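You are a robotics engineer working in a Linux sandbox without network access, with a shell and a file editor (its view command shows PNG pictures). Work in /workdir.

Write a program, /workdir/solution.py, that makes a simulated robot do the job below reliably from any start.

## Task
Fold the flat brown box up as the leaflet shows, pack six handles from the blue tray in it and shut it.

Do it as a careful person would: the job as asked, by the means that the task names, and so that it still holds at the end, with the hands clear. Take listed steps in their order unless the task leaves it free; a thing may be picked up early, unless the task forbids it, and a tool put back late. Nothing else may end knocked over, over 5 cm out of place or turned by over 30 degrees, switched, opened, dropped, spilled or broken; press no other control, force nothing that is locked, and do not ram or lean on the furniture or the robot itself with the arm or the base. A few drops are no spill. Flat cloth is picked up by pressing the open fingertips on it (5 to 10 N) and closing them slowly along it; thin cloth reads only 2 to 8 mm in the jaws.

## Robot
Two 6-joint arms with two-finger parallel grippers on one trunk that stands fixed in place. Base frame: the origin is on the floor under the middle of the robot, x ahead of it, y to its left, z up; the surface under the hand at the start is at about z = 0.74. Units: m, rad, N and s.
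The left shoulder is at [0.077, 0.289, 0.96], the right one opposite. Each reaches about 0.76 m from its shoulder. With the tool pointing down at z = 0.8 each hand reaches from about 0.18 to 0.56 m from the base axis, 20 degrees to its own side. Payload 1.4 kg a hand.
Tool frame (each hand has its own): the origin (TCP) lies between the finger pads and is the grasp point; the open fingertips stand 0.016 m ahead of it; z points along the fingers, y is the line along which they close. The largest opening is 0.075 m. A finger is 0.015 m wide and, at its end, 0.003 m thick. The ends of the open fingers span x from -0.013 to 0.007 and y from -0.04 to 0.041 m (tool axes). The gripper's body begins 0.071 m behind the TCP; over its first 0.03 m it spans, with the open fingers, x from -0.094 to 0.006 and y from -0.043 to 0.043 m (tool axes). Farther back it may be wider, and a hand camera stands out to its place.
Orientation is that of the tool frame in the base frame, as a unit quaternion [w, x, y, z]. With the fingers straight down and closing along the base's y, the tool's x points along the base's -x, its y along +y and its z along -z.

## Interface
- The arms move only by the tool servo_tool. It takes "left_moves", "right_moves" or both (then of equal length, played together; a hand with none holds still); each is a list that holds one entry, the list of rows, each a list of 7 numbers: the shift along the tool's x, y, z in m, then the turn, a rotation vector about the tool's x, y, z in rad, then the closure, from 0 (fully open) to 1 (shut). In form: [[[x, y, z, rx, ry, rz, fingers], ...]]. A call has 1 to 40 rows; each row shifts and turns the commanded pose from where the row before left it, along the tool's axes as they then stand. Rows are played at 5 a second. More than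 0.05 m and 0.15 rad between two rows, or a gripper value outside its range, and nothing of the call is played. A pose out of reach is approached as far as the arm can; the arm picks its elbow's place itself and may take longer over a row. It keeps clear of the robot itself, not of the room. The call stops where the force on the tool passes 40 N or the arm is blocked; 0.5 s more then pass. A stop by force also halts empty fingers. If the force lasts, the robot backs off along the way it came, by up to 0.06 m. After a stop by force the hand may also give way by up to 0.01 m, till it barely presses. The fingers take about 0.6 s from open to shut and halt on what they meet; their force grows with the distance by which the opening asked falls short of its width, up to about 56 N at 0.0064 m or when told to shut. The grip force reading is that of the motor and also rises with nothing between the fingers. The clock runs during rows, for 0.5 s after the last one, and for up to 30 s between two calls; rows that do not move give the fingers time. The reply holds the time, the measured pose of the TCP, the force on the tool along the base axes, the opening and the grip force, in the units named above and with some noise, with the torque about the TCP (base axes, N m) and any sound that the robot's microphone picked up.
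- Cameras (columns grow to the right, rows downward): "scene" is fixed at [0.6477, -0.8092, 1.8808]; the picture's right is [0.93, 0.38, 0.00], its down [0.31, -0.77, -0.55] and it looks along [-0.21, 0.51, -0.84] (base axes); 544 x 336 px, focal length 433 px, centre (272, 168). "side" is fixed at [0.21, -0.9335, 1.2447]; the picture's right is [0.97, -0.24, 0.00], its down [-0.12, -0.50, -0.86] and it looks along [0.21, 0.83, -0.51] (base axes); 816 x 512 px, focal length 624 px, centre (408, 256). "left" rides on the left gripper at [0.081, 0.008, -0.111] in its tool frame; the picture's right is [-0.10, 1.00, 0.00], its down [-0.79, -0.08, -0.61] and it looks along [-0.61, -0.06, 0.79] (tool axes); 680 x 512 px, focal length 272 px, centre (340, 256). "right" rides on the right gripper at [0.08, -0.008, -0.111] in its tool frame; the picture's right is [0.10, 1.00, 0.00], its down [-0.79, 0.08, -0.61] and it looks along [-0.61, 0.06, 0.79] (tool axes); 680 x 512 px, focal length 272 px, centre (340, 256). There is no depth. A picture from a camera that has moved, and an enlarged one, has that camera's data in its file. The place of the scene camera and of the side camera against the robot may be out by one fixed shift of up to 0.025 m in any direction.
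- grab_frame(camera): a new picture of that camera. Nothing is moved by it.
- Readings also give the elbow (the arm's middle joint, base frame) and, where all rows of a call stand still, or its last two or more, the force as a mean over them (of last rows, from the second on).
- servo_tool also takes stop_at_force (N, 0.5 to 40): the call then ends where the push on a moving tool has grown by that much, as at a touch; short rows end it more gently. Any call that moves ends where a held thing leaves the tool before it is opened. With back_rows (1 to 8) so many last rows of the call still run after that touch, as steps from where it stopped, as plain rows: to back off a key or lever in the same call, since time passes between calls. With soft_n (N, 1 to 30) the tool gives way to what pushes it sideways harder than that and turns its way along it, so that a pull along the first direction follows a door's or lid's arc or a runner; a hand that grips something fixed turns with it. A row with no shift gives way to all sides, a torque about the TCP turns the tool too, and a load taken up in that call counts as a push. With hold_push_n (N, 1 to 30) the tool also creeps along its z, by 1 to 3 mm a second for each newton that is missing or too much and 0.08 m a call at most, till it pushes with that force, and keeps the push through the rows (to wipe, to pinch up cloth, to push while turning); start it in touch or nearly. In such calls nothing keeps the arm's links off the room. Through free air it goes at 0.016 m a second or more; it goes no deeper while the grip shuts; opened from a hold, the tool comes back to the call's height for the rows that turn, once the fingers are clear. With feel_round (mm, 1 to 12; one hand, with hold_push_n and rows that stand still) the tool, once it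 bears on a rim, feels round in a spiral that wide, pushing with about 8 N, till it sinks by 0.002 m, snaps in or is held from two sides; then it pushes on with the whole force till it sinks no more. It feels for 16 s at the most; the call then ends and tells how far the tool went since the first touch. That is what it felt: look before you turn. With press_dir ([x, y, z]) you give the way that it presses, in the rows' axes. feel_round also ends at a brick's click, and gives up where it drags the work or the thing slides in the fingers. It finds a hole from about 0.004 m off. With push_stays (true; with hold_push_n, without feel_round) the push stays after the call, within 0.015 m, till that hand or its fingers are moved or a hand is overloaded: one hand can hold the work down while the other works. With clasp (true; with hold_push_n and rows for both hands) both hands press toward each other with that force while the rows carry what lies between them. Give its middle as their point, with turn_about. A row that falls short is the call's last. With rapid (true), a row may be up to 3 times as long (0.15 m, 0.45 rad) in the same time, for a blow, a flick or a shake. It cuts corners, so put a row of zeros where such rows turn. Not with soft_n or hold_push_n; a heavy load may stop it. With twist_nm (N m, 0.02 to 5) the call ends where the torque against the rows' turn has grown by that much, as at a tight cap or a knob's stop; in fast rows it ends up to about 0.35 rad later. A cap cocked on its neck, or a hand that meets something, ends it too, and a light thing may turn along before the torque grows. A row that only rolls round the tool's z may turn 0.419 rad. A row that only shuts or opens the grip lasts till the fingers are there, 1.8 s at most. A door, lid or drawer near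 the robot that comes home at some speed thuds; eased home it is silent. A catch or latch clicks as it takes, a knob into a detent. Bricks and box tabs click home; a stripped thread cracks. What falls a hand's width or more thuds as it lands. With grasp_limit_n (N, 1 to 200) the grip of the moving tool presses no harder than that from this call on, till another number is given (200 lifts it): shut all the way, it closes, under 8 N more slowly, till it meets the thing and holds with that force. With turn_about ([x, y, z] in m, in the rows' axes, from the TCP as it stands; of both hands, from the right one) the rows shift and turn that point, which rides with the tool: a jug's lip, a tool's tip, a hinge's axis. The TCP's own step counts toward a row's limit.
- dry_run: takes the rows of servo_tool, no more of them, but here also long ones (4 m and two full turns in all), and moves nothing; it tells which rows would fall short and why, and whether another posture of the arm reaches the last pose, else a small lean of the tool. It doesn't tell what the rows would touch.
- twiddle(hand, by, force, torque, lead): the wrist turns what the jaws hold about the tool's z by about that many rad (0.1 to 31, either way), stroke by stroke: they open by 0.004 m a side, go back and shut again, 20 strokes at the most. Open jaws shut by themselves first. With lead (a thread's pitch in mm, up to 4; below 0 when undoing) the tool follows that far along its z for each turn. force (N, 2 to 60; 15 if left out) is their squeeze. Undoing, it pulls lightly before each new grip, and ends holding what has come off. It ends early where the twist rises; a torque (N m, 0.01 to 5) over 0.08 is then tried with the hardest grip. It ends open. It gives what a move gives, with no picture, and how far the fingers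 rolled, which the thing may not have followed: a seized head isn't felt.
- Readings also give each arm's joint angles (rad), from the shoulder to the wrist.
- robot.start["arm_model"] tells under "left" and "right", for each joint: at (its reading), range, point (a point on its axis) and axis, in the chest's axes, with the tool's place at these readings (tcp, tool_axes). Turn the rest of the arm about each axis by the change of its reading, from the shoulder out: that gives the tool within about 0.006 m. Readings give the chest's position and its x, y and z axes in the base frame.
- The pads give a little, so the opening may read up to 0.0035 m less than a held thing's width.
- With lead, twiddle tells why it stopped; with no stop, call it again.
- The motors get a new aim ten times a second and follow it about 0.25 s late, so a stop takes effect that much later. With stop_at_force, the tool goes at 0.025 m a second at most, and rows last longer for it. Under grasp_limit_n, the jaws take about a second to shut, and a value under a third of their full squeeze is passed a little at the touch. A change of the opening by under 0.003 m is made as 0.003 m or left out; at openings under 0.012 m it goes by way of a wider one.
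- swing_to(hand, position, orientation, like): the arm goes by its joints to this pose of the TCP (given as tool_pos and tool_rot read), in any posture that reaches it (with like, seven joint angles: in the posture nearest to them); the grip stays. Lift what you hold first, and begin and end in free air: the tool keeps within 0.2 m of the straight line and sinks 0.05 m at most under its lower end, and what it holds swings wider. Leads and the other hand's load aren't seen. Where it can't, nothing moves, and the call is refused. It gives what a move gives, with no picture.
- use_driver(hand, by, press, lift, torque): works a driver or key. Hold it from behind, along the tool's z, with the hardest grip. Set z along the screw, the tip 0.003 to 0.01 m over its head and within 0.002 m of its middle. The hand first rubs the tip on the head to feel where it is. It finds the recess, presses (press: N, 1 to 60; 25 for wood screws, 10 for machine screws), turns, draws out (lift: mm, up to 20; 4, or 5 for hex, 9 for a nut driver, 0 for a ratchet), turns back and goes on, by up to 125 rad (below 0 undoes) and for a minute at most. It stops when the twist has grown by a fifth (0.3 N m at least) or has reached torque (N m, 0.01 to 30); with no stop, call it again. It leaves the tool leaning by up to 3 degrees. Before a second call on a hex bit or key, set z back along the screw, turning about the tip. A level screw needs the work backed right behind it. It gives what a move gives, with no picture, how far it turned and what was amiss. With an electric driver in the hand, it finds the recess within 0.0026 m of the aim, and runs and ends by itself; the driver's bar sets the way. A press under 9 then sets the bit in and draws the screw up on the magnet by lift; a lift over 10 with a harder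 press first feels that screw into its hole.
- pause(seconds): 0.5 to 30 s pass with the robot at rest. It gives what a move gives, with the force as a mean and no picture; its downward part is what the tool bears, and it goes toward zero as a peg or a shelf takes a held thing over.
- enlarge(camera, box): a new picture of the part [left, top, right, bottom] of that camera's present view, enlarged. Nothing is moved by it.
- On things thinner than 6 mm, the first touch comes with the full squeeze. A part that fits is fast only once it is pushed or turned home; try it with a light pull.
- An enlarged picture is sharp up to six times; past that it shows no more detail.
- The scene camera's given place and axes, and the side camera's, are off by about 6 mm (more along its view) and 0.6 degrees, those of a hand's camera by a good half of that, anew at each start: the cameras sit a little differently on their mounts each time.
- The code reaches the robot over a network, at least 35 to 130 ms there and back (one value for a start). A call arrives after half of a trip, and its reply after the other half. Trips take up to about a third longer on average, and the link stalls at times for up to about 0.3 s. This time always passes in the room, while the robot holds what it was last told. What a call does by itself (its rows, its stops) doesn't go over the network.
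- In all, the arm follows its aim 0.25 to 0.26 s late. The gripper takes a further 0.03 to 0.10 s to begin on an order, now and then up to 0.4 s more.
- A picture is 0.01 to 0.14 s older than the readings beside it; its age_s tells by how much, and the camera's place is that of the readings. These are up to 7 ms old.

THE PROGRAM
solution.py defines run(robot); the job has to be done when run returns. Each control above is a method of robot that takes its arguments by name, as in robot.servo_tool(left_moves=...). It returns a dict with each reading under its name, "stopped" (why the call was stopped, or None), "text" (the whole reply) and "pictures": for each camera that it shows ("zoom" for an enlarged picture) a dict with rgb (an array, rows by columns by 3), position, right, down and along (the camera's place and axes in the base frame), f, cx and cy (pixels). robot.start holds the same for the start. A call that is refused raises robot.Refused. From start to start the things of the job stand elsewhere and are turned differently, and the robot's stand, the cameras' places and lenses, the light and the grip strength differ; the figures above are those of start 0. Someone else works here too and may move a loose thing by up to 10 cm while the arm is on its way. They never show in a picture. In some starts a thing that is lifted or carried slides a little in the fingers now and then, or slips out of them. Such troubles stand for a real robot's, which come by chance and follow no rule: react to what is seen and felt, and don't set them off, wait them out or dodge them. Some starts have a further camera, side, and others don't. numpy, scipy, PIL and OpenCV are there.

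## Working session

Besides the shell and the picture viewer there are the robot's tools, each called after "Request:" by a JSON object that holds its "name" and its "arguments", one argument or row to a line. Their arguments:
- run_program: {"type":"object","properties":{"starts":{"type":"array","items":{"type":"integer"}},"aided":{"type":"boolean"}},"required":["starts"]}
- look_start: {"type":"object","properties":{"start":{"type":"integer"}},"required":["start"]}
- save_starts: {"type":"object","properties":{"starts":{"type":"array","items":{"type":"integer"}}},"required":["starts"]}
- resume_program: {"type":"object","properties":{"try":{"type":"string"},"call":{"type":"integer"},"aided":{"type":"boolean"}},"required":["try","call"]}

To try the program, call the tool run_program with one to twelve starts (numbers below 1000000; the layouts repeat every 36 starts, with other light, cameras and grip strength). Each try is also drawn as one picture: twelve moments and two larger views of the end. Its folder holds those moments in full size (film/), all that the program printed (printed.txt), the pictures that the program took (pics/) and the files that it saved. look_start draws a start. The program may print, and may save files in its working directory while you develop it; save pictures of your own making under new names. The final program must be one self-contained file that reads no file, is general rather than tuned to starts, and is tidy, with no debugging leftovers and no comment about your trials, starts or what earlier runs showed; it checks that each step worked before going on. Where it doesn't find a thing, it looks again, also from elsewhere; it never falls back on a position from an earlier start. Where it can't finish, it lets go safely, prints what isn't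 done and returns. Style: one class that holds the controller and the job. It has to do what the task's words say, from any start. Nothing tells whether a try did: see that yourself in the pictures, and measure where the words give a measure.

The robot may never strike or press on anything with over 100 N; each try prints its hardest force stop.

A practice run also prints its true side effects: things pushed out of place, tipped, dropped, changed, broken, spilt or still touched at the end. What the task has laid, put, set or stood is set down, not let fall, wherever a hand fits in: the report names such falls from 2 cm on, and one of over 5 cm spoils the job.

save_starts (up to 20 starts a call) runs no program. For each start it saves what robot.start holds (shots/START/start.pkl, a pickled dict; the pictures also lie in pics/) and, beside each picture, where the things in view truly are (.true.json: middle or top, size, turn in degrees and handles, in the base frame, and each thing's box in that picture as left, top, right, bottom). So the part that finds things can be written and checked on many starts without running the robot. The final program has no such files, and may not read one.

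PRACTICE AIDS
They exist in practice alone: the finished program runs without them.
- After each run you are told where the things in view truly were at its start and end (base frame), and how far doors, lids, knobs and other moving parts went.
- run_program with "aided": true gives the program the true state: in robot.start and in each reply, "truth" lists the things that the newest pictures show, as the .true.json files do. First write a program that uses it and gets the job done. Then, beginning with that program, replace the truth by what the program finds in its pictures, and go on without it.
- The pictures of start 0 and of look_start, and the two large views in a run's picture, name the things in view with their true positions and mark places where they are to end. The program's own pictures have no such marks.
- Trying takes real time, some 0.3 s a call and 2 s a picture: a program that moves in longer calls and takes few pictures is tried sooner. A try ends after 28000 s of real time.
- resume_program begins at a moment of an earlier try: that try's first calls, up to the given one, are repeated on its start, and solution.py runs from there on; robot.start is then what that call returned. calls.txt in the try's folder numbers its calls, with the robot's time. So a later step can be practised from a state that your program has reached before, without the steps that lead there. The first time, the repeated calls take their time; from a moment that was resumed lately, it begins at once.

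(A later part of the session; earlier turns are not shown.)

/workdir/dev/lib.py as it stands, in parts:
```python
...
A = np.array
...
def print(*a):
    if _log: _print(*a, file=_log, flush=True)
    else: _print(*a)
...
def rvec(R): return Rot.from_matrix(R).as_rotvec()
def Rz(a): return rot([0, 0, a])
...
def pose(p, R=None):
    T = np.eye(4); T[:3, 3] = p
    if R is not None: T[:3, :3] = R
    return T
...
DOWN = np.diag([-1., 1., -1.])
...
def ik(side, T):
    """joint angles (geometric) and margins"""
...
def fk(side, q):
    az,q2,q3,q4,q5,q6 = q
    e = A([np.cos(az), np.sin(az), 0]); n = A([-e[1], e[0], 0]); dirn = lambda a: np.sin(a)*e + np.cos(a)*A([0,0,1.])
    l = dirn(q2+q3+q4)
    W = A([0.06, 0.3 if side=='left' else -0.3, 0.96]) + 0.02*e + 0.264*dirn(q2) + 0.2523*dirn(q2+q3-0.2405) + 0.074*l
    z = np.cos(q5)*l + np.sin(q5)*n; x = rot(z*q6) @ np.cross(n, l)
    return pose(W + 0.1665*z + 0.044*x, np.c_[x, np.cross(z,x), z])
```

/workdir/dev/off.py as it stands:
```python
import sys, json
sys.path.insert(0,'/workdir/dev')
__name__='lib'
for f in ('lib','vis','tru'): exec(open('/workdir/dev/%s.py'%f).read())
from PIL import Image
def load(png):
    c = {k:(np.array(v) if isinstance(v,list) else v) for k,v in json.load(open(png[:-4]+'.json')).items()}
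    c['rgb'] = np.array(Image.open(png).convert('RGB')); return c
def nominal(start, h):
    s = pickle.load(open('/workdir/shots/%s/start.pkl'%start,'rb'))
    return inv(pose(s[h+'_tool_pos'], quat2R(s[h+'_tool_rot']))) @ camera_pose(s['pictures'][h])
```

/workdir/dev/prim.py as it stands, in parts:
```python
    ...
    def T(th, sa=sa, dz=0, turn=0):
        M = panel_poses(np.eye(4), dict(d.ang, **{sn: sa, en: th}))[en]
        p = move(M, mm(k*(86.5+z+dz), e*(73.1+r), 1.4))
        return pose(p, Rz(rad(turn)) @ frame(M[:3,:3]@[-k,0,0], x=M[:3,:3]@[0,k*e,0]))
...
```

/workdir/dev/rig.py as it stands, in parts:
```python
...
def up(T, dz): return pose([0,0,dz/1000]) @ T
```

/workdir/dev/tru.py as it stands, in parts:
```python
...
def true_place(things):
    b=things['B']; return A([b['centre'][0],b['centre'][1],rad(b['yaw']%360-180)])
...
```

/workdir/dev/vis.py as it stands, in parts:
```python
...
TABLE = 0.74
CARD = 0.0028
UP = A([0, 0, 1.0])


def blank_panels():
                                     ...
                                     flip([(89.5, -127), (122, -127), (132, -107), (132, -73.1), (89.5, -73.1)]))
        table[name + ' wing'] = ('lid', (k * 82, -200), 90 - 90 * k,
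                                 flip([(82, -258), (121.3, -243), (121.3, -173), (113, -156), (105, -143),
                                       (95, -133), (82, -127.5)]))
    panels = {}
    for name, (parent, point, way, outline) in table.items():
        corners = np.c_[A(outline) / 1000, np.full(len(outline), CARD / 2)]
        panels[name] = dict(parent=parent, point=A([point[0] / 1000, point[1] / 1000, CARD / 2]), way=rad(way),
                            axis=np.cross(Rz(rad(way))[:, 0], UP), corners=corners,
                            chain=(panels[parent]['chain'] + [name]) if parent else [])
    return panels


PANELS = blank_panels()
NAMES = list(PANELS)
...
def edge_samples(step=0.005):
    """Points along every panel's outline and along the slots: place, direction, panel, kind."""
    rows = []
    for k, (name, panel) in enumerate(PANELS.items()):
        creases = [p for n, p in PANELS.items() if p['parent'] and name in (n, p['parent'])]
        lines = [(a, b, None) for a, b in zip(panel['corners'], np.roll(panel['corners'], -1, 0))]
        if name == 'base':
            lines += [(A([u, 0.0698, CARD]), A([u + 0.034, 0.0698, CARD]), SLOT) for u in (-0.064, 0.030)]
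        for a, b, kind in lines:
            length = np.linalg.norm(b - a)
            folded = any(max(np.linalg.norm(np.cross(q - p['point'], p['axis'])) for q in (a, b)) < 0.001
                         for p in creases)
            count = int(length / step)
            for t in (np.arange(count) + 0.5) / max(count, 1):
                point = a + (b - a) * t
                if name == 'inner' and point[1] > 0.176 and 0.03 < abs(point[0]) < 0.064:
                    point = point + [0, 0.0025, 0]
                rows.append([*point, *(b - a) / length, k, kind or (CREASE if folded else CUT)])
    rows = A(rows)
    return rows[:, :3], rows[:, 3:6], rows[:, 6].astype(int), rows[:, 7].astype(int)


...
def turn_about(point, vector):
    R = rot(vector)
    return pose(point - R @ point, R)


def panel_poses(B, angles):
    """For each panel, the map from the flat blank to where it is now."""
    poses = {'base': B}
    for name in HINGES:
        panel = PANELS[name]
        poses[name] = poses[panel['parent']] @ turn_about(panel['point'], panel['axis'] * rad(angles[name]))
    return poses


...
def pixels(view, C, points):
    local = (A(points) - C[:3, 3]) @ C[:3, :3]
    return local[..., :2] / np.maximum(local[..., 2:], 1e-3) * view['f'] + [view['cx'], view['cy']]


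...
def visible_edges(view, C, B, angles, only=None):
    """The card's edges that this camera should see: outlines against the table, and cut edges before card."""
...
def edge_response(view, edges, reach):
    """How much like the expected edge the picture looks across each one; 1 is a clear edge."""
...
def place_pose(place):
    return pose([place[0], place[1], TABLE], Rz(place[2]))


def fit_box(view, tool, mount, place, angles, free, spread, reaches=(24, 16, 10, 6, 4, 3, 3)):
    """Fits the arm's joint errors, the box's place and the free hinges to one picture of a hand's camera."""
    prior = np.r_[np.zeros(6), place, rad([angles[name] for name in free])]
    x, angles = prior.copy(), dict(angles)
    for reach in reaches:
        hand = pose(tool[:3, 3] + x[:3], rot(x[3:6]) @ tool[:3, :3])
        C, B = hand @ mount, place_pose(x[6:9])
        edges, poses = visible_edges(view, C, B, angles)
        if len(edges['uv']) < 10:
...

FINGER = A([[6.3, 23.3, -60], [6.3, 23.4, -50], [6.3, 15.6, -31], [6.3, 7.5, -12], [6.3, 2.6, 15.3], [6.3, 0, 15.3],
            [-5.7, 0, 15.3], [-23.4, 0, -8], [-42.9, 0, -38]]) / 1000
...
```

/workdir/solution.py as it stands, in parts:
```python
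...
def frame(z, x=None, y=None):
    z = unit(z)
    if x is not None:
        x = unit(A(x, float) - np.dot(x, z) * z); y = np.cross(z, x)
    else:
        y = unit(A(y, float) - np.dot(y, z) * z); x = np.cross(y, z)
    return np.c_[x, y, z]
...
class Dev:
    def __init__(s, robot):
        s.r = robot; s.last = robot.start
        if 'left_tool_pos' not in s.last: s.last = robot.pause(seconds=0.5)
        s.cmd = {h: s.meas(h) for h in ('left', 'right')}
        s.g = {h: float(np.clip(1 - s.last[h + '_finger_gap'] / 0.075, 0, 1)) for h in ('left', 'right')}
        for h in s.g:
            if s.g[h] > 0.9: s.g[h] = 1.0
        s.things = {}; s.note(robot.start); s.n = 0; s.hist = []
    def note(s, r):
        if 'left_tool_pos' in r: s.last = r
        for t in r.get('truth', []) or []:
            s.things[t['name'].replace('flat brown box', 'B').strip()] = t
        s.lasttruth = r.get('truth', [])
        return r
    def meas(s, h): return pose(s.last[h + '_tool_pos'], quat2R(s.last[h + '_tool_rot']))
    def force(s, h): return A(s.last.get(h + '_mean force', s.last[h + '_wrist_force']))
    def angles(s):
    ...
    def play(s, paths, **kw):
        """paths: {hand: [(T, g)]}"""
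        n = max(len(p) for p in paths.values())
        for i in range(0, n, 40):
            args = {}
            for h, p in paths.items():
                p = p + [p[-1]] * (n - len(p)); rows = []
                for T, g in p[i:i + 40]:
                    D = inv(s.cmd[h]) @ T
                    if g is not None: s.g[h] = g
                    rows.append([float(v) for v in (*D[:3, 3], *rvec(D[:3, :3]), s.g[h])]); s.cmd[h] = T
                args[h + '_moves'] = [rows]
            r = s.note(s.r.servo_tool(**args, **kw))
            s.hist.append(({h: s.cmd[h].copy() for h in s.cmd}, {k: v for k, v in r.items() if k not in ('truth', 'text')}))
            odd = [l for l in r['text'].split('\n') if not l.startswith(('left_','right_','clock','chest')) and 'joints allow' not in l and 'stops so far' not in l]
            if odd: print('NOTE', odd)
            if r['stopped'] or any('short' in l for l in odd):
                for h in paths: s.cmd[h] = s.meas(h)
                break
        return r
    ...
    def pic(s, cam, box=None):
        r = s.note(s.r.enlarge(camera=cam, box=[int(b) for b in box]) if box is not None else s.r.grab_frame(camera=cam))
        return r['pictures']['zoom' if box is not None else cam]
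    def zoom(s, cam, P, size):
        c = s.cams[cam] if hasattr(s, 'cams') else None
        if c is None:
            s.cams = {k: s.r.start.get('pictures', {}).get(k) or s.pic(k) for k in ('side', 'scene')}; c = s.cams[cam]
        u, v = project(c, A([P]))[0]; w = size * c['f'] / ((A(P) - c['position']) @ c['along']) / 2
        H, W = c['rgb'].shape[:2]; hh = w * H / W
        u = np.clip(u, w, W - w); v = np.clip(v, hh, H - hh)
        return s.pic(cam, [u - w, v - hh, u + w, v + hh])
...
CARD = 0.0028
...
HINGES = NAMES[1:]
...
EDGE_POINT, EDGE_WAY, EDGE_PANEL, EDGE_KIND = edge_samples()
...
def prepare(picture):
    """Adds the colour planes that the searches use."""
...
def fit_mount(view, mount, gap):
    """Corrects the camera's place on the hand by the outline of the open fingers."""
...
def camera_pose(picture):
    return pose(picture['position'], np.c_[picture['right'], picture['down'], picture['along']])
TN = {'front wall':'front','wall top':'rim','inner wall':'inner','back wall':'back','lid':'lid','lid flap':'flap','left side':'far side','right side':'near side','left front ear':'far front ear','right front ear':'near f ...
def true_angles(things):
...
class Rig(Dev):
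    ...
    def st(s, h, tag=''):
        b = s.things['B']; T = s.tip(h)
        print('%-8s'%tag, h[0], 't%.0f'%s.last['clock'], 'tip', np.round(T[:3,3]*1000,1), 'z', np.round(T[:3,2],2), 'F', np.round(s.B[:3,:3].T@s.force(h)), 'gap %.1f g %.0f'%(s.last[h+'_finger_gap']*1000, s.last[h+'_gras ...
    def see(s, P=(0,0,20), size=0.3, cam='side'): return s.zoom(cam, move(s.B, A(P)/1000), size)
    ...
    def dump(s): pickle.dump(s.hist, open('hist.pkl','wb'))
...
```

```bash
cd /workdir; cat > /tmp/t2.py <<'E'
exec(open('/workdir/dev/off.py').read())
from scipy.optimize import least_squares
R=pickle.load(open('/tmp/res.pkl','rb'))
D={}
for s,L in R.items():
    L=[l for l in L if l['h']=='right' and l.get('T') is not None and l['fit']>0.8]
    for l in L:
        k=ik('right',l['M']); l['q']=k['q']; l['J']=k['J']
        F={'free':0,'load10':10,'load20':20}[l['tag']]
        c=l['M'][:3,3]-0.1*l['M'][:3,2]-0.04*l['M'][:3,0]
        l['tau']=k['J'].T@np.r_[0,0,-1,np.cross(c-l['M'][:3,3],[0,0,-1])]
        l['ext']=k['J'].T@np.r_[0,0,F,np.cross(l['M'][:3,2]*0.016,[0,0,F])]
    D[s]=L
sp=np.r_[[.05]*6,.03,.03,.03,.01]; gs=np.r_[[.002]*3,[.2]*4,[.02]*4]
def model(l,x,g):
    dq=x[:6].copy(); dq[1:5]+=g[3:7]*(l['tau'][1:5]-[.33,.2,0.03,0])+g[7:11]*l['ext'][1:5]
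    P=fk('right',l['q']+dq)@pose(g[:3]); P[:3,3]+=x[6:9]; return P
def res(y,raw=False):
    g=y[-11:]*gs; out=[]
    for i,(s,L) in enumerate(D.items()):
        x=y[i*10:i*10+10]*sp
        Bc=turn_about(place_pose(true_place(L[0]['things']))[:3,3],[0,0,x[9]]); o=[]
        for l in L:
            P=model(l,x,g); T=Bc@l['T']
            o.append(np.r_[(T[:3,3]-P[:3,3])*1000, deg(rvec(T[:3,:3]@P[:3,:3].T))])
        out.append(A(o))
    if raw: return out
    return np.r_[np.concatenate([(o/[1,1,1,.3,.3,.3]).ravel() for o in out]), y]
r=least_squares(res,np.zeros(71)); g=r.x[-11:]*gs; print(np.round(g,4))
print('tau', np.round([l['tau'] for l in D[0]],2)[:5])
for i,((s,L),o) in enumerate(zip(D.items(),res(r.x,True))):
    x=r.x[i*10:i*10+10]*sp
    def err(T):
        k=ik('right',T); c=T[:3,3]-0.1*T[:3,2]-0.04*T[:3,0]
        l=dict(q=k['q'],tau=k['J'].T@np.r_[0,0,-1,np.cross(c-T[:3,3],[0,0,-1])],ext=np.zeros(6)); return np.round((model(l,x,g)-T)[:3,3]*1000,1)
    b=true_place(L[0]['things'])
    print(s,'dq',np.round(deg(x[:6]),1),np.round(x[6:9]*1000),'rms',np.round(np.sqrt((o**2).mean(0)),2),'start',err(pose([.31,-.13,.95],DOWN)),'box',err(pose([b[0],b[1],.76],DOWN)), err(pose([b[0],b[1],.85],DOWN)))
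    print('    load res',np.round(o[-2:,:3],1).tolist())
E
python3 /tmp/t2.py
```

```text
[-0.0011 -0.0003  0.0007  0.0898 -0.0283  0.0934  0.0914  0.0013 -0.001   0.001   0.0055]
tau [[ 0.    0.35  0.23 -0.   -0.   -0.  ]
 [ 0.    0.32  0.22 -0.    0.   -0.  ]
 [ 0.    0.31  0.22 -0.   -0.    0.  ]
 [ 0.    0.32  0.23  0.07  0.02  0.  ]
 [ 0.    0.37  0.16 -0.07 -0.01 -0.  ]]
0 dq [ 0.6 -1.6  2.   3.  -3.2 -0.4] [20.  7. -4.] rms [0.52 0.91 0.74 0.18 0.25 0.25] start [ 6.7 -9.1 -2.6] box [ 1.7 -3.   0.3] [ 2.1 -2.9 -0.9]
    load res [[0.0, 0.0, -0.1], [-0.1, 1.3, 0.5]]
10 dq [-0.3 -1.9  2.4 -3.2 -0.5 -0.9] [-5.  5.  0.] rms [0.72 0.83 0.69 0.49 0.25 0.26] start [ 1.5  3.5 -1.9] box [0.4 1.5 0.1] [ 0.8  1.6 -1.2]
    load res [[-0.7, 0.4, -0.2], [-0.3, 1.1, -0.8]]
18 dq [ 0.4 -1.9  2.8  2.3 -0.1  3.5] [22. -2. -3.] rms [0.63 0.72 0.66 0.34 0.3  0.21] start [ 3.7 -8.6 -2.4] box [ 0.2 -1.3  1.1] [ 0.9 -1.2 -0.8]
    load res [[0.8, -1.3, -0.0], [0.3, 0.9, 0.6]]
5 dq [-0.  -1.7  2.1 -1.5  0.3 -0.2] [ 2. -0. -1.] rms [0.65 1.09 0.6  0.18 0.2  0.24] start [ 0.7 -0.8 -1.7] box [ 0.7 -0.4 -0.9] [ 1.1 -0.3 -1.8]
    load res [[-0.2, -1.5, 0.8], [0.2, -1.1, -0.1]]
7 dq [-0.1 -1.8  2.5 -1.3  0.5 -1.8] [ 5.  1. -1.] rms [0.78 0.82 0.61 0.44 0.26 0.18] start [ 1.6 -2.1 -1.9] box [ 0.8 -1.6 -0.1] [ 1.4 -1.4 -1.4]
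    load res [[-0.7, 0.8, -0.3], [-0.5, 1.2, -0.7]]
15 dq [-0.3 -1.6  2.3  0.   0.  -1.6] [ 9.  4. -1.] rms [0.73 1.13 0.6  0.36 0.25 0.16] start [ 2.3 -3.7 -2. ] box [ 1.2 -3.7 -0.7] [ 2.  -3.4 -1.8]
    load res [[1.0, -0.8, 0.3], [0.1, 0.7, 0.1]]
```

```bash
mkdir -p /workdir/src && cd /workdir/src && cat > a_geo.py <<'E'
"""Folds a flat mailer box, packs the six handles from the blue tray into it and shuts it.

Lengths are in metres and hinge angles in degrees, except where a name or a docstring says millimetres.
The box frame has its origin on the table under the middle of the base, u toward the side wall that is
farther from the robot, v toward the front wall and z up.
"""
import itertools

import cv2
import numpy as np
from scipy.ndimage import map_coordinates
from scipy.spatial.transform import Rotation

A, inv, norm, rad, deg = np.array, np.linalg.inv, np.linalg.norm, np.radians, np.degrees
TABLE = 0.74
UP = A([0, 0, 1.0])


# ---------------------------------------------------------------- geometry

def mm(*values):
    return A(values, float) / 1000


def unit(vector):
    return A(vector, float) / norm(vector)


def rot(vector):
    return Rotation.from_rotvec(A(vector, float)).as_matrix()


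def rotvec(R):
    return Rotation.from_matrix(R).as_rotvec()


def pose(point=(0, 0, 0), R=np.eye(3)):
    T = np.eye(4)
    T[:3, :3], T[:3, 3] = R, point
    return T


def move(T, points):
    return A(points) @ T[:3, :3].T + T[:3, 3]


def turn_about(point, vector):
    R = rot(vector)
    return pose(point - R @ point, R)


def axes(z, x):
    z = unit(z)
    x = unit(A(x, float) - np.dot(x, z) * z)
    return np.c_[x, np.cross(z, x), z]


def raised(T, millimetres):
    return pose(UP * millimetres / 1000) @ T


def difference(T, T0):
    """The shift and the turn that lead from T0 to T, in the axes that both are given in."""
    return np.r_[T[:3, 3] - T0[:3, 3], rotvec(T[:3, :3] @ T0[:3, :3].T)]


def nudged(T, change):
    return pose(T[:3, 3] + change[:3], rot(change[3:]) @ T[:3, :3])


def place_pose(place):
    return pose([place[0], place[1], TABLE], rot(UP * place[2]))


# ---------------------------------------------------------------- the arms

HANDS = ('left', 'right')
SHOULDER = {'left': A([0.06, 0.3, 0.96]), 'right': A([0.06, -0.3, 0.96])}
UPPER_ARM, FOREARM, FOREARM_BEND = 0.264, 0.2523, 0.2405
WRIST_RANGE = A([1.536, 1.536, 2.059])
STIFFNESS = A([80, 80, 80, 10, 10, 10.0])
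TIP = pose([0, 0, 0.016])


def forward(hand, q):
    """The TCP's pose for the six joint angles."""
    out, across = A([np.cos(q[0]), np.sin(q[0]), 0]), A([-np.sin(q[0]), np.cos(q[0]), 0])
    way = lambda pitch: np.sin(pitch) * out + np.cos(pitch) * UP
    link = way(q[1] + q[2] + q[3])
    wrist = SHOULDER[hand] + 0.02 * out + UPPER_ARM * way(q[1]) + FOREARM * way(q[1] + q[2] - FOREARM_BEND) + 0.074 * link
    z = np.cos(q[4]) * link + np.sin(q[4]) * across
    x = rot(z * q[5]) @ np.cross(across, link)
    return pose(wrist + 0.1665 * z + 0.044 * x, np.c_[x, np.cross(z, x), z])


def posture(hand, T):
    """Joint angles for a pose of the TCP, the Jacobian there, the joints' places and the room left to the limits."""
    x, z = T[:3, 0], T[:3, 2]
    wrist = T[:3, 3] - 0.1665 * z - 0.044 * x
    heading = np.arctan2(*(wrist - SHOULDER[hand])[[1, 0]])
    out, across = A([np.cos(heading), np.sin(heading), 0]), A([-np.sin(heading), np.cos(heading), 0])
    way = lambda pitch: np.sin(pitch) * out + np.cos(pitch) * UP
    pitch = np.arctan2(z @ out, z[2]) % (2 * np.pi)
    shoulder, knuckle = SHOULDER[hand] + 0.02 * out, wrist - 0.074 * way(pitch)
    span = norm(knuckle - shoulder)
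    bend = np.arccos(np.clip((span ** 2 - UPPER_ARM ** 2 - FOREARM ** 2) / (2 * UPPER_ARM * FOREARM), -1, 1))
    lift = np.arctan2((knuckle - shoulder) @ out, knuckle[2] - shoulder[2]) - np.arctan2(
        FOREARM * np.sin(bend), UPPER_ARM + FOREARM * np.cos(bend))
    level = np.cross(across, way(pitch))
    q = A([heading, lift, bend + FOREARM_BEND, pitch - lift - bend - FOREARM_BEND, np.arcsin(np.clip(z @ across, -1, 1)),
           np.arctan2(np.cross(level, x) @ z, level @ x)])
    joints = A([SHOULDER[hand], shoulder, shoulder + UPPER_ARM * way(lift), knuckle, wrist, wrist])
    shafts = A([UP, across, across, across, -level, z])
    room = min(*(WRIST_RANGE - abs(q[3:])), 3.05 - q[2], 8 * (UPPER_ARM + FOREARM - span))
    return dict(q=q, J=np.c_[np.cross(shafts, T[:3, 3] - joints), shafts].T, joints=joints, room=room)


# An arm's errors: the offsets of its six joint readings, and a shift of the whole arm.
JOINT_OFFSET = rad([0, -1.7, 2.3, 0, 0, 0])
JOINT_SPREAD = rad([0.5, 0.5, 0.5, 2.5, 2.5, 2.5])
SAG, SAG_LEVER = A([0, 0.09, -0.03, 0.09, 0.09, 0]), A([0, 0.33, 0.2, 0.03, 0, 0])
FINGER_SET = pose(mm(-1.1, -0.3, 0.7))


def sag(T, J):
    """How far each joint bends under the hand's weight, beyond what is usual."""
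    weight = np.r_[-UP, np.cross(UP, T[:3, :3] @ [-0.04, 0, -0.1])]
    return SAG * (J.T @ weight - SAG_LEVER)


def true_tool(hand, reading, errors):
    """Where the TCP is when it is read at this pose."""
    arm = posture(hand, reading)
    return pose(errors[6:]) @ forward(hand, arm['q'] + errors[:6] + sag(reading, arm['J'])) @ FINGER_SET


HAND_BALLS = A([
    (0, 0, 8, 7), (-4, 0, -8, 11), (-8, 0, -28, 17), (-35, 0, -30, 14), (-12, 0, -50, 25), (-45, 0, -50, 22),
    (-78, 0, -52, 17), (-12, 25, -75, 20), (-12, -25, -75, 20), (-45, 25, -75, 20), (-45, -25, -75, 20),
    (-78, 25, -78, 20), (-78, -25, -78, 20), (-44, 0, -110, 34), (-44, 0, -145, 34), (-44, 0, -178, 34),
    (20, 0, -118, 10), (50, 0, -115, 10), (80, 0, -111, 20)]) / 1000


def arm_balls(hand, T):
    """Balls (x, y, z, radius) that cover the hand and its arm."""
    arm = posture(hand, T)
    _, shoulder, elbow, knuckle, wrist, _ = arm['joints']
    shaft, back = arm['J'][3:, 4], np.cross(unit(knuckle - elbow), arm['J'][3:, 3])
    balls = [[*(wrist + 0.05 * shaft), 0.035], [*(knuckle + 0.045 * shaft + 0.02 * unit(wrist - knuckle)), 0.03],
             [*knuckle, 0.04]]
    balls += [[*(elbow + (knuckle - elbow) * t + back * 0.058 * (1 - t)), 0.035] for t in np.linspace(0, 0.85, 6)]
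    balls += [[*(shoulder + (elbow - shoulder) * t), 0.042] for t in np.linspace(0.4, 1, 4)]
    return np.vstack([np.c_[move(T, HAND_BALLS[:, :3]), HAND_BALLS[:, 3]], balls])


def clearance(balls, others):
    return float((norm(balls[:, None, :3] - others[None, :, :3], axis=2) - balls[:, None, 3] - others[None, :, 3]).min())

E
python3 - <<'E'
import re
s=open('/workdir/dev/vis.py').read()
s=s[s.index('CARD = 0.0028'):]
s=s.replace('UP = A([0, 0, 1.0])\n','')
# drop helpers that moved to a_geo
s=re.sub(r'def move\(T, points\):.*?\n\n\n','',s,flags=re.S,count=1)
s=re.sub(r'def turn_about\(point, vector\):.*?\n\n\n','',s,flags=re.S,count=1)
s=re.sub(r'def place_pose\(place\):.*?\n\n\n','',s,flags=re.S,count=1)
s=s.replace('Rz(rad(way))','rot(UP * rad(way))').replace('np.linalg.norm','norm')
a=s.index('def fit_box'); b=s.index('FINGER = A(')
new='''def fit_box(view, camera, state, cover, angles, free, reaches):
    """Fits the state and the free hinges (name: spread in degrees) to one picture.

    The state ends with the box's place; camera gives the camera's pose for a state.
    """
    count = len(state)
    prior = np.r_[state, rad([angles[name] for name in free])]
    known = np.diag(np.r_[np.zeros(count), rad(list(free.values())) ** -2.0])
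    known[:count, :count] = inv(cover)
    x, angles = prior.copy(), dict(angles)
    swings = [difference(camera(state + step), camera(state)) / 1e-5 for step in np.eye(count)[:-3] * 1e-5]
    for reach in reaches:
        C, B = camera(x[:count]), place_pose(x[count - 3:count])
        edges, poses = visible_edges(view, C, B, angles)
        if len(edges['uv']) < 10:
            return None
        miss, strength = edge_misses(view, edges, reach)
        P = edges['point']
        pull = np.stack([np.sum((pixels(view, C, P + e) - edges['uv']) * edges['out'], 1) / 1e-5
                         for e in np.eye(3) * 1e-5], 1)
        motions = [-swing[:3] - np.cross(swing[3:], P - C[:3, 3]) for swing in swings]
        motions += [A([1.0, 0, 0]), A([0, 1.0, 0]), np.cross(UP, P - B[:3, 3])]
        for name in free:
            T, moved = poses[name], np.isin(edges['panel'], carried_by(name))
            motions.append(np.cross(T[:3, :3] @ PANELS[name]['axis'], P - move(T, PANELS[name]['point'])) * moved[:, None])
        J = np.stack([np.sum(pull * motion, 1) for motion in motions], 1)
        trust = (strength > 0.5) * edges['worth'] * np.where(edges['outline'], 1, 0.3) / max(1.5, reach / 2) ** 2
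        change = np.zeros(len(x))
        for _ in range(5):
            weight = trust / (1 + ((miss - J @ change) / max(0.8, reach / 4)) ** 2)
            information = J.T @ (J * weight[:, None]) + known
            change = np.linalg.solve(information, J.T @ (weight * miss) + known @ (prior - x))
        x += change
        angles.update(zip(free, deg(x[count:])))
    good, cover = (strength > 0.5) & (abs(miss - J @ change) < 1.5), inv(information)
    return dict(state=x[:count], cover=cover[:count, :count], angles=angles, edges=edges, ok=good,
                doubts=dict(zip(free, deg(np.sqrt(np.diag(cover)[count:])))),
                good=float(np.sum(good * edges['worth'])), share=float(np.average(good, weights=edges['worth'])))


def edge_misses(view, edges, reach):
    """How far across itself each edge lies from the likeliest edge in the picture, and how clear that one is."""
    offsets, response = edge_response(view, edges, reach)
    rows, last = np.arange(len(response)), len(offsets) - 2
    j = np.clip((np.minimum(response, 1.0) + 0.1 * response - 0.2 * abs(offsets) / reach).argmax(1), 1, last)
    for _ in range(3):
        j = np.clip(j + (response[rows, j + 1] > response[rows, j]) - (response[rows, j - 1] > response[rows, j]), 1, last)
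    a, b, c = response[rows, j - 1], response[rows, j], response[rows, j + 1]
    return offsets[j] + np.clip(0.25 * (a - c) / np.minimum(a - 2 * b + c, -1e-6), -0.5, 0.5), b


'''
s=s[:a]+new+s[b:]
s=s.replace('''def panel_poses(B, angles):''','''def carried_by(hinge):
    return [k for k, name in enumerate(NAMES) if hinge in PANELS[name]['chain']]


def panel_poses(B, angles):''')
open('/workdir/src/b_vis.py','w').write('\n# ---------------------------------------------------------------- the blank\n\n'+s+'\n')
E
grep -n "stops so far\|short\|blocked" /workdir/runs/02*/log.txt | head -20
```

```text
/workdir/runs/023_start0/log.txt:5:NOTE ['stopped in row 8 (right hand): the arm was blocked (hand on something outside); the commanded pose is now the measured one']
/workdir/runs/023_start0/log.txt:12:NOTE ['stopped in row 20 (right hand): the arm was blocked (hand on something outside); the commanded pose is now the measured one']
/workdir/runs/023_start0/log.txt:18:NOTE ['stopped in row 20 (right hand): the arm was blocked (hand on something outside); the commanded pose is now the measured one']
/workdir/runs/023_start0/log.txt:20:NOTE ['stopped in row 4 (right hand): the arm was blocked (hand on something outside); the commanded pose is now the measured one']
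/workdir/runs/023_start0/log.txt:26:NOTE ['stopped in row 20 (right hand): the arm was blocked (hand on something outside); the commanded pose is now the measured one']
/workdir/runs/023_start0/log.txt:32:NOTE ['stopped in row 28 (right hand): the arm was blocked (hand on something outside); the commanded pose is now the measured one']
/workdir/runs/023_start0/log.txt:42:NOTE ["right hand out of reach, approached as far as the arm can: row 5 (row 5: the arm would meet the robot's body; short by 0.024 m and 0.017 rad)"]
/workdir/runs/023_start0/log.txt:44:NOTE ["right hand out of reach, approached as far as the arm can: row 1 (row 1: the arm would meet the robot's body; short by 0.036 m and 0.14 rad)"]
/workdir/runs/023_start0/log.txt:45:NOTE ["right hand out of reach, approached as far as the arm can: row 1 (row 1: the arm would meet the robot's body; short by 0.021 m and 0.07 rad)"]
/workdir/runs/023_start0/log.txt:46:NOTE ["right hand out of reach, approached as far as the arm can: row 1 (row 1: the arm would meet the robot's body; short by 0.012 m and 0.035 rad)"]
/workdir/runs/023_start0/log.txt:48:NOTE ["right hand out of reach, approached as far as the arm can: row 1 (row 1: the arm would meet the robot's body; short by 0.025 m and 0.035 rad)"]
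/workdir/runs/023_start10/log.txt:10:NOTE ['stopped in row 20 (right hand): the arm was blocked (hand on something outside); the commanded pose is now the measured one']
/workdir/runs/023_start10/log.txt:16:NOTE ['stopped in row 28 (right hand): the arm was blocked (hand on something outside); the commanded pose is now the measured one']
/workdir/runs/023_start10/log.txt:26:NOTE ["right hand out of reach, approached as far as the arm can: row 1 (row 1: the arm would meet the robot's body; short by 0.014 m and 0.017 rad)"]
/workdir/runs/023_start10/log.txt:27:NOTE ["right hand out of reach, approached as far as the arm can: row 3 (row 3: the arm would meet the robot's body; short by 0.007 m and 0.035 rad)"]
/workdir/runs/023_start10/log.txt:29:NOTE ["right hand out of reach, approached as far as the arm can: row 1 (row 1: the arm would meet the robot's body; short by 0.02 m and 0.087 rad)"]
/workdir/runs/024_start15/log.txt:2:NOTE ['right hand out of reach, approached as far as the arm can: row 8 (row 8: joint 4 at its end (1 is at the shoulder); short by 0.005 m and 0.07 rad)']
/workdir/runs/024_start15/log.txt:4:NOTE ['right hand out of reach, approached as far as the arm can: row 8 (row 8: joint 4 at its end (1 is at the shoulder); short by 0.001 m and 0.087 rad)']
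/workdir/runs/024_start5/log.txt:2:NOTE ['right hand out of reach, approached as far as the arm can: row 8 (row 8: joint 4 at its end (1 is at the shoulder); short by 0.011 m and 0.105 rad)']
/workdir/runs/024_start7/log.txt:2:NOTE ['right hand out of reach, approached as far as the arm can: row 9 (row 9: joint 4 at its end (1 is at the shoulder); short by 0.009 m and 0.122 rad)']
```

```bash
cd /workdir/src && cat > c_ctl.py <<'E'

# ---------------------------------------------------------------- the controller and the job

ERRORS = {'left': slice(0, 9), 'right': slice(9, 18)}
PARK = {'left': pose([0.27, 0.27, 0.96], axes(-UP, [-1, 0, 0])), 'right': pose([0.27, -0.33, 0.96], axes(-UP, [-1, 0, 0]))}
LOCAL_SPREAD = np.r_[[0.0008] * 3, [rad(0.35)] * 3]
TRAVEL_HEIGHT = TABLE + 0.11
FULL_WIDTH = 75


class Unfinished(Exception):
    """A step that could not be done."""


class BoxPacker:
    """Moves the arms, keeps track of the box and does the job step by step."""

    def __init__(self, robot):
        self.robot, self.reading = robot, robot.start
        self.command = {hand: self.measured(hand) for hand in HANDS}
        self.width = {hand: FULL_WIDTH for hand in HANDS}
        self.trim = {hand: np.zeros(6) for hand in HANDS}
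        self.local = {hand: np.zeros(6) for hand in HANDS}
        self.angles = {name: 0.0 for name in HINGES}
        self.mount = {}
        self.state = self.cover = None

    # ------------------------------------------------------------ what is known

    def start_estimate(self, place, spread):
        """Sets up the estimate: each arm's errors, which nearly cancel at the work, and the box's place."""
        self.state, self.cover = np.r_[np.zeros(18), place], np.diag(np.r_[np.zeros(18), spread] ** 2)
        work = pose([place[0], place[1], TABLE + 0.02], axes(-UP, [-1, 0, 0]))
        for hand, part in ERRORS.items():
            site = work if hand == 'right' else pose([0, 0.15, 0]) @ work
            self.state[part][:6] = JOINT_OFFSET
            spread = np.diag(np.r_[JOINT_SPREAD, [0.004 if hand == 'right' else 0.012] * 3])
            spread[6:, :6] = -posture(hand, site)['J'][:3] * JOINT_SPREAD
            self.state[part][6:] = -posture(hand, site)['J'][:3] @ JOINT_OFFSET
            self.cover[part, part] = spread @ spread.T

    @property
    def B(self):
        return place_pose(self.state[-3:])

    def doubt(self, shift, turn):
        """The box may have moved by about so many millimetres and degrees."""
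        self.cover[-3:, -3:] += np.diag([shift / 1000, shift / 1000, rad(turn)]) ** 2

    def measured(self, hand):
        w, x, y, z = self.reading[hand + '_tool_rot']
        return pose(self.reading[hand + '_tool_pos'], Rotation.from_quat([x, y, z, w]).as_matrix())

    def gap(self, hand):
        return self.reading[hand + '_finger_gap'] * 1000

    def tool(self, hand):
        return nudged(true_tool(hand, self.measured(hand), self.state[ERRORS[hand]]), self.local[hand])

    def tip(self, hand):
        """The pose of the point between the fingertips, in the box frame."""
        return inv(self.B) @ self.tool(hand) @ TIP

    # ------------------------------------------------------------ moving

    def aim(self, hand, tip, force=(0, 0, 0), at=None):
        """The command that puts the fingertips at tip and lets them push there, or at another point (box frame)."""
        B, errors = self.B, self.state[ERRORS[hand]]
        T = pose(-errors[6:]) @ nudged(B @ tip @ inv(TIP), -self.local[hand]) @ inv(FINGER_SET)
        arm, force = posture(hand, T), B[:3, :3] @ force
        lever = move(B, tip[:3, 3] if at is None else at) - (B @ tip @ inv(TIP))[:3, 3]
        give = arm['J'].T @ np.r_[force, np.cross(lever, force)] / STIFFNESS
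        return forward(hand, arm['q'] - errors[:6] - sag(T, arm['J']) + self.trim[hand] + give)

    def play(self, hand, path, **options):
        """Plays (command, width in millimetres) pairs, with rows put in between as needed. True if all were played."""
        rows, commands, last = [], [], self.command[hand]
        for target, width in path:
            step = difference(target, last)
            count = int(max(norm(step[:3]) / 0.047, norm(step[3:]) / 0.147)) + 1
            for k in range(1, count + 1):
                commands.append(nudged(last, step * k / count))
                row = difference(inv(([self.command[hand]] + commands)[-2]) @ commands[-1], np.eye(4))
                rows.append([*map(float, row), float(np.clip(1 - width / FULL_WIDTH, 0, 1))])
            last, self.width[hand] = target, width
        for k in range(0, len(rows), 40):
            self.reading = self.robot.servo_tool(**{hand + '_moves': [rows[k:k + 40]]}, **options)
            self.command[hand] = commands[k:k + 40][-1]
            if self.reading['stopped'] or 'out of reach' in self.reading['text']:
                self.command[hand] = self.measured(hand)
                return False
        return True

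    def go(self, hand, *commands, width=None, rest=0, **options):
        width = self.width[hand] if width is None else width
        return self.play(hand, [(T, width) for T in commands + commands[-1:] * rest], **options)

    def grip(self, hand, width, **options):
        return self.go(hand, self.command[hand], width=width, **options)

    def wait(self, seconds):
        self.reading = self.robot.pause(seconds=seconds)

    def travel(self, hand, target, width=None, height=TRAVEL_HEIGHT):
        """Goes through free air to a command: up, across by the joints, and down."""
        here = self.command[hand]
        if norm(difference(self.measured(hand), here)[3:]) > rad(1.5):
            here = self.command[hand] = self.measured(hand)
        lifted = lambda T: raised(T, max(0.0, height - T[2, 3]) * 1000)
        q0, q1 = posture(hand, lifted(here))['q'], posture(hand, lifted(target))['q']
        count = int(max(abs(q1 - q0).max() / 0.11, norm(target[:3, 3] - here[:3, 3]) / 0.04)) + 1
        across = [lifted(forward(hand, q0 + (q1 - q0) * k / count)) for k in range(count + 1)]
        return self.go(hand, *across, target, width=width, rest=1)

    def approach(self, hand, tip, width, height=TRAVEL_HEIGHT):
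        self.trim[hand] = np.zeros(6)
        return self.travel(hand, self.aim(hand, tip), width, height)

    def settle(self, hand, tip):
        """Goes to a pose in free air and takes out what the joints' friction leaves of the way."""
        self.go(hand, self.aim(hand, tip), rest=1)
        for _ in range(2):
            miss = difference(tip, self.tip(hand))
            if norm(miss[:2]) < 0.0012 and abs(miss[2]) < 0.003 and norm(miss[3:]) < rad(0.6):
                break
            wanted = posture(hand, self.aim(hand, tip))['q'] - self.trim[hand]
            self.trim[hand] += np.clip(0.7 * (wanted - posture(hand, self.measured(hand))['q']), -0.05, 0.05)
            self.go(hand, self.aim(hand, tip), rest=1)

    def park(self, hand):
        self.travel(hand, PARK[hand], FULL_WIDTH)

    def choose(self, hand, options, poses, handled=(), cost=lambda option: 0):
        """The option whose fingertip poses (box frame) leave most room to joint limits, card and the other arm."""
        panels = panel_poses(self.B, self.angles)
        card = np.vstack([move(panels[name], EDGE_POINT[EDGE_PANEL == k]) for k, name in enumerate(NAMES)
                          if name not in handled])
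        card = np.c_[card, np.full(len(card), CARD / 2)][card[:, 2] > TABLE + 0.012]
        other = HANDS[hand == 'left']
        obstacles = np.vstack([card, arm_balls(other, self.measured(other)) + [0, 0, 0, 0.012]])
        rated = []
        for option in options:
            tools = [self.B @ tip @ inv(TIP) for tip in poses(option)]
            room = min(posture(hand, T)['room'] for T in tools)
            balls = np.vstack([arm_balls(hand, T) for T in tools])
            free = min(clearance(balls, obstacles), body_clearance(balls))
            rated.append((min(room, 0.25) + min(room - 0.08, 0) * 5 + min(free, 0.008) * 25 - cost(option), room, free, option))
        _, room, free, option = max(rated, key=lambda entry: entry[0])
        self.note('choose', hand, option, 'room %.2f free %.0f' % (room, free * 1000))
        return option

    def note(self, *words):
        pass

    # ------------------------------------------------------------ looking

    def picture(self, hand):
        view = prepare(self.robot.grab_frame(camera=hand)['pictures'][hand])
        if hand not in self.mount:
            self.mount[hand], _ = fit_mount(view, inv(self.measured(hand)) @ camera_pose(view), self.gap(hand) / 1000)
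        return view

    def camera(self, hand, state):
        """The pose of a hand's camera for a state that begins with the tool's passing error."""
        return nudged(true_tool(hand, self.measured(hand), state[6:][ERRORS[hand]]), state[:6]) @ self.mount[hand]

    def fit(self, hand, view, place, angles, free, reaches):
        state, cover = np.r_[np.zeros(6), self.state[:-3], place], np.diag(np.r_[LOCAL_SPREAD ** 2, np.zeros(21)])
        cover[6:, 6:] = self.cover
        return fit_box(view, lambda x: self.camera(hand, x), state, cover, angles, free, reaches)

    def accept(self, hand, found):
        self.local[hand], self.state = found['state'][:6], found['state'][6:]
        self.cover, self.angles = found['cover'][6:, 6:], found['angles']

E
cat >> a_geo.py <<'E'

def body_clearance(balls):
    return 1.0

E
cat > d_job.py <<'E'
    # ------------------------------------------------------------ flaps that lie on the table

    def crease(self, name, along=0.0):
        """A frame on the table under a panel's crease, with x pointing out over the panel."""
        panel = PANELS[name]
        return pose(panel['point'] * [1, 1, 0], rot(UP * panel['way'])) @ pose(mm(0, along, 0))

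    @staticmethod
    def jaws(crease, stance, x, z, width, roll):
        """The tip pose with the inner fingertip at (x, z) in a crease's frame and the outer one roll degrees above it."""
        _, side, lean = stance
        R = rot([0, -rad(roll), 0])
        middle = mm(x, 0, z + 6 * abs(np.sin(rad(lean)))) + R @ mm(width / 2, 0, 0)
        return crease @ pose(middle, R @ rot([rad(lean), 0, 0]) @ axes(-UP, [0, side, 0]))

    def fold_flap(self, hand, name, hinges, length, goal, spots, deepest=55, most=170):
        """Creases a flap until it stays at the goal angle: one finger holds the card down, the other one folds."""
        for _ in range(8):
            angle = sum(self.angles[hinge] for hinge in hinges)
            if angle > goal - 3:
                return
            self.stroke(hand, name, hinges, length, angle, min(goal / 0.6 + 4, most), spots, deepest)
            if most < goal / 0.6 and angle > 30:
                return
        raise Unfinished('the %s would not stay up' % name)

    def stroke(self, hand, name, hinges, length, angle, top, spots, deepest):
        flat = angle < 7
        roll0, roll1 = (-3.5, 25) if flat else (-3.5, 35) if angle < 40 else (12, 32)
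        inset = min(deepest, (FULL_WIDTH - 7 - length * np.cos(rad(angle - roll0))) / np.cos(rad(roll0)))
        inset = min(inset, 18) if flat else inset
        top = min(top, 118 + max(0, inset - 25) * 2.2)
        opening = min(FULL_WIDTH, inset + length + 10)
        above = length * np.sin(rad(min(angle, 90))) + 14

        def span(fold, roll):
            fold, roll = rad(fold), rad(roll)
            if fold - roll <= np.pi / 2:
                return inset * np.cos(roll) + length * np.cos(fold - roll) + 1.4 * np.sin(fold - roll)
            return (inset * np.sin(fold) + 2.8) / np.sin(fold - roll)

        def place(stance, width, roll, z=2.8):
            return self.jaws(self.crease(name, stance[0]), stance, -inset, z, width, roll)

        def press(width, roll, force=21, inward=2):
            crease = self.crease(name, stance[0])
            return self.aim(hand, place(stance, width, roll), crease[:3, :3] @ [-inward, 0, -force],
                            move(crease, mm(-inset, 0, 2.8)))

        stance = self.choose(
            hand, list(itertools.product(spots, (1, -1), (0, -10, 10, -20, 20))),
            lambda option: [place(option, opening, roll0, above), place(option, opening, roll0),
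                            place(option, 55, roll1), place(option, 30, roll1)],
            [other for other in NAMES if hinges[0] in PANELS[other]['chain']],
            lambda option: abs(option[2]) / 150 + abs(option[0]) / 2000)
        self.approach(hand, place(stance, opening, roll0, above + 15), opening, TABLE + 0.08)
        self.look(hand, hinges)
        self.settle(hand, place(stance, opening, roll0, 9))
        self.go(hand, press(opening, roll0, 0, 0), press(opening, roll0, 6, 0), press(opening, roll0, 21, 0), rest=1)
        self.note('planted', hand, name)
        self.go(hand, press(span(angle, roll0), roll0), width=span(angle, roll0) - 4, rest=2, grasp_limit_n=13)
        slack = np.clip(self.gap(hand) - span(angle, roll0), -4, 4)
        self.note('shut', hand, name, 'slack %.1f' % slack)
        held = length * np.sin(rad(angle - roll0)) - inset * np.sin(rad(roll0))
        path = []
        for roll in np.linspace(roll0, roll1, 9)[1:]:
            fold = min(top, roll + deg(np.arcsin(min(0.95, (held + inset * np.sin(rad(roll))) / length))))
            path.append((press(span(fold, roll) + slack, roll), span(fold, roll) + slack - 4))
        self.play(hand, path)
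        self.note('rolled', hand, name, 'fold %.0f' % fold)
        if not flat:
            path = [(press(span(f, roll1), roll1), span(f, roll1)) for f in np.linspace(fold, top, 9)[1:]]
            self.play(hand, path, grasp_limit_n=30)
            self.wait(4.5)
            self.note('over', hand, name, 'top %.0f' % top)
        self.go(hand, press(opening, roll1, 12, 0), width=opening, rest=1)
        self.go(hand, self.aim(hand, place(stance, opening, roll1, 9)),
                self.aim(hand, place(stance, opening, roll0 / 2 + roll1 / 2, 62)), rest=1)
        self.doubt(3, 1)
        self.look(hand, hinges)
        self.note('off', hand, name)

    # ------------------------------------------------------------ the ears

    def fold_ear(self, hand, side, end):
        name, wall = '%s %s ear' % (side, end), side + ' side'
        k, e = (1 if side == 'far' else -1), (1 if end == 'front' else -1)

        def grasp(angle, wall_angle, reach=38, depth=22, lean=0):
            M = panel_poses(np.eye(4), dict(self.angles, **{wall: wall_angle, name: angle}))[name]
            R = M[:3, :3] @ axes([-k, 0, 0], [0, k * e, 0]) @ rot([0, rad(lean), 0])
            return pose(move(M, mm(k * (86.5 + depth), e * (73.1 + reach), 1.4)), R)

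        for _ in range(4):
            if self.angles[name] > 82:
                return
            start = lambda lean=0: grasp(self.angles[name], self.angles[wall], lean=lean)
            lean = self.choose(hand, (0, -12, 12, -24, 24),
                               lambda lean: [raised(start(lean), 45)] + [grasp(a, 88, lean=lean) for a in
                                                                         np.linspace(self.angles[name], 155, 5)],
                               NAMES, lambda lean: abs(lean) / 150)
            self.approach(hand, raised(start(lean), 55), 36)
            self.look(hand, [name, wall])
            self.settle(hand, start(lean))
            self.grip(hand, 0, grasp_limit_n=40)
            self.note('pinch', hand, name)
            twist = lambda a, b, n: [self.aim(hand, grasp(angle, 88, lean=lean), [0, 0, -16]) for angle in np.linspace(a, b, n)]
            if self.gap(hand) > 1:
                self.go(hand, *twist(self.angles[name], 155, 22))
                self.wait(5)
                self.note('over', hand, name)
                self.go(hand, *twist(155, 90, 9), self.aim(hand, grasp(90, 88, lean=lean)), rest=1)
            self.grip(hand, 25)
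            self.go(hand, raised(self.command[hand], 60), rest=1)
            self.doubt(4, 2)
            self.look(hand, [name, wall])
            self.note('off', hand, name)
        raise Unfinished('the %s would not stay in' % name)

E
cat > x_dev.py <<'E'

import os, pickle, builtins
np.set_printoptions(precision=4, suppress=True, linewidth=200)
_log = open('log.txt', 'w')
def log(*a): builtins.print(*a, file=_log, flush=True)
TN = {'front wall':'front','wall top':'rim','inner wall':'inner','back wall':'back','lid':'lid','lid flap':'flap','left side':'far side','right side':'near side','left front ear':'far front ear','right front ear':'near front ear','left back ear':'far back ear','right back ear':'near back ear','left lid wing':'far wing','right lid wing':'near wing'}
short = lambda k: ''.join(w[0] for w in k.split()) if ' ' in k else k
class Spy:
    def __init__(s, robot): s.r = robot; s.start = robot.start; s.Refused = robot.Refused; s.things = {}; s.handles = []; s.n = 0; s.take(robot.start)
    def take(s, r):
        for t in r.get('truth') or []: s.things[t['name'].replace('flat brown box', 'B').strip()] = t
        if r.get('truth'): s.handles = [t for t in r['truth'] if t['name'] == 'handle']
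        odd = [l for l in r.get('text','').split('\n') if not l.startswith(('left_','right_','clock','chest')) and 'joints allow' not in l and 'stops so far' not in l and l.strip()]
        if odd and 'left_tool_pos' in r and s.n: log('   NOTE', s.n, ' | '.join(odd)[:260])
        return r
    def __getattr__(s, name):
        def call(**kw):
            r = getattr(s.r, name)(**kw); s.n += 1
            return s.take(r)
        return call
    def angles(s): return {n: s.things.get('B '+k, {}).get('now', 0.) for k, n in TN.items()}
    def place(s): b = s.things['B']; return A([b['centre'][0], b['centre'][1], rad(b['yaw'] % 360 - 180)])
class Dev(BoxPacker):
    shots = ()
    def __init__(s, robot, name='x'):
        spy = Spy(robot)
        if 'left_tool_pos' not in spy.start: spy.start = spy.pause(seconds=0.5)
        super().__init__(spy); s.start = os.getcwd().split('start')[-1]; s.cams = None; s.t0 = spy.start['clock']
    KEEP = 'command width trim local angles mount state cover'.split()
    def save(s, tag):
        pickle.dump({k: getattr(s, k) for k in s.KEEP} | dict(things=s.robot.things), open('/workdir/dev/st_%s_%s.pkl' % (s.start, tag), 'wb'))
        log('SAVED', tag, 'call', s.robot.n, 't', s.reading['clock'])
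    def load(s, tag):
        d = pickle.load(open('/workdir/dev/st_%s_%s.pkl' % (s.start, tag), 'rb')); s.robot.things = d.pop('things') | s.robot.things
        for k, v in d.items(): setattr(s, k, v)
    def see(s, P=(0, 0, 20), size=0.35, cam='side'):
        if s.cams is None: s.cams = {}
        if cam not in s.cams: s.cams[cam] = s.robot.start.get('pictures', {}).get(cam) or s.robot.grab_frame(camera=cam)['pictures'][cam]
        c = s.cams[cam]; P = move(s.B, A(P) / 1000); u, v = pixels(c, camera_pose(c), P); w = size * c['f'] / ((P - c['position']) @ c['along']) / 2
        H, W = c['rgb'].shape[:2]; hh = w * H / W; u = np.clip(u, w, W - w); v = np.clip(v, hh, H - hh)
        s.robot.enlarge(camera=cam, box=[int(b) for b in (u - w, v - hh, u + w, v + hh)])
    def note(s, tag, hand=None, *words):
        if tag == 'choose' or hand not in HANDS: return log('  ', tag, hand, *words)
        if tag in s.shots: s.see(s.tip(hand)[:3, 3] * 1000)
        T = s.tip(hand); w = s.gap(hand); e = T[:3, 1] * w / 2; p = T[:3, 3] * 1000; r = lambda v: ' '.join('%.0f' % a for a in v)
        F = s.B[:3, :3].T @ A(s.reading[hand + '_wrist_force'])
        log('%-7s' % tag, hand[0], 't%.0f' % s.reading['clock'], *words, '[%s|%s]' % (r(p - e), r(p + e)), 'F', r(F), 'gap %.1f g %.0f' % (w, s.reading[hand + '_grasp_force']),
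            s.truth() if tag in s.shots or tag == 'off' else '')
    def truth(s):
        if 'B' not in s.robot.things: return ''
        p = s.robot.place()
        return 'box %.0f %.0f %.0f t%.0f ' % (p[0] * 1000, p[1] * 1000, deg(p[2]), s.robot.things['B']['tilt']) + ' '.join('%s=%.0f' % (short(k), v) for k, v in s.robot.angles().items() if abs(v) > 1.5)
class Aided(Dev):
    def look(s, hand, hinges=(), reaches=(12, 8, 5, 3, 3)):
        view = s.picture(hand); p = s.robot.place()
        if norm(p[:2] - s.state[-3:-1]) > 0.006 or abs(p[2] - s.state[-1]) > 0.03: s.doubt(10, 4); s.state[-3:] = p
        f = s.fit(hand, view, s.state[-3:], s.robot.angles(), {n: 1.0 for n in HINGES}, reaches)
        if f is None or f['share'] < 0.6: log('   BAD LOOK', f and f['share']); s.angles = s.robot.angles(); return
        s.accept(hand, f)
    def begin(s):
        s.start_estimate(s.robot.place(), [0.002, 0.002, 0.01])
        s.park('left')
        for p, z, x in (((0, 0, 130), -UP, [-1, 0, 0]), ((0, -30, 100), [0.3, 0, -1], [0, -1, 0]), ((0, -30, 100), [0, 0.3, -1], [-0.3, 1, 0])):
            s.approach('right', pose(mm(*p), axes(z, x)), 75); s.look('right', reaches=(30, 20, 12, 8, 5, 3, 3))
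        log('cal', np.round(deg(s.state[9:15]), 1), np.round(s.state[15:18] * 1000), np.round(s.local['right'] * 1000, 1))
E
cat > /workdir/src/e1.py <<'E'
def run(robot):
    d = Aided(robot); d.shots = ('over',)
    d.begin()
    for side in ('far', 'near'):
        d.fold_flap('right', side + ' side', [side + ' side'], 48, 87, (0, -40, 40))
    d.save('sides')
    for end in ('front', 'back'):
        for side in ('far', 'near'): d.fold_ear('right', side, end)
    d.save('ears')
E
cat > /workdir/src/b.sh <<'E'
#!/bin/bash
cd /workdir/src; cat a_geo.py b_vis.py c_ctl.py d_job.py "$@" > ../solution.py; python3 -m py_compile ../solution.py
E
chmod +x b.sh; ./b.sh x_dev.py e1.py
```

```text
(no output)
```

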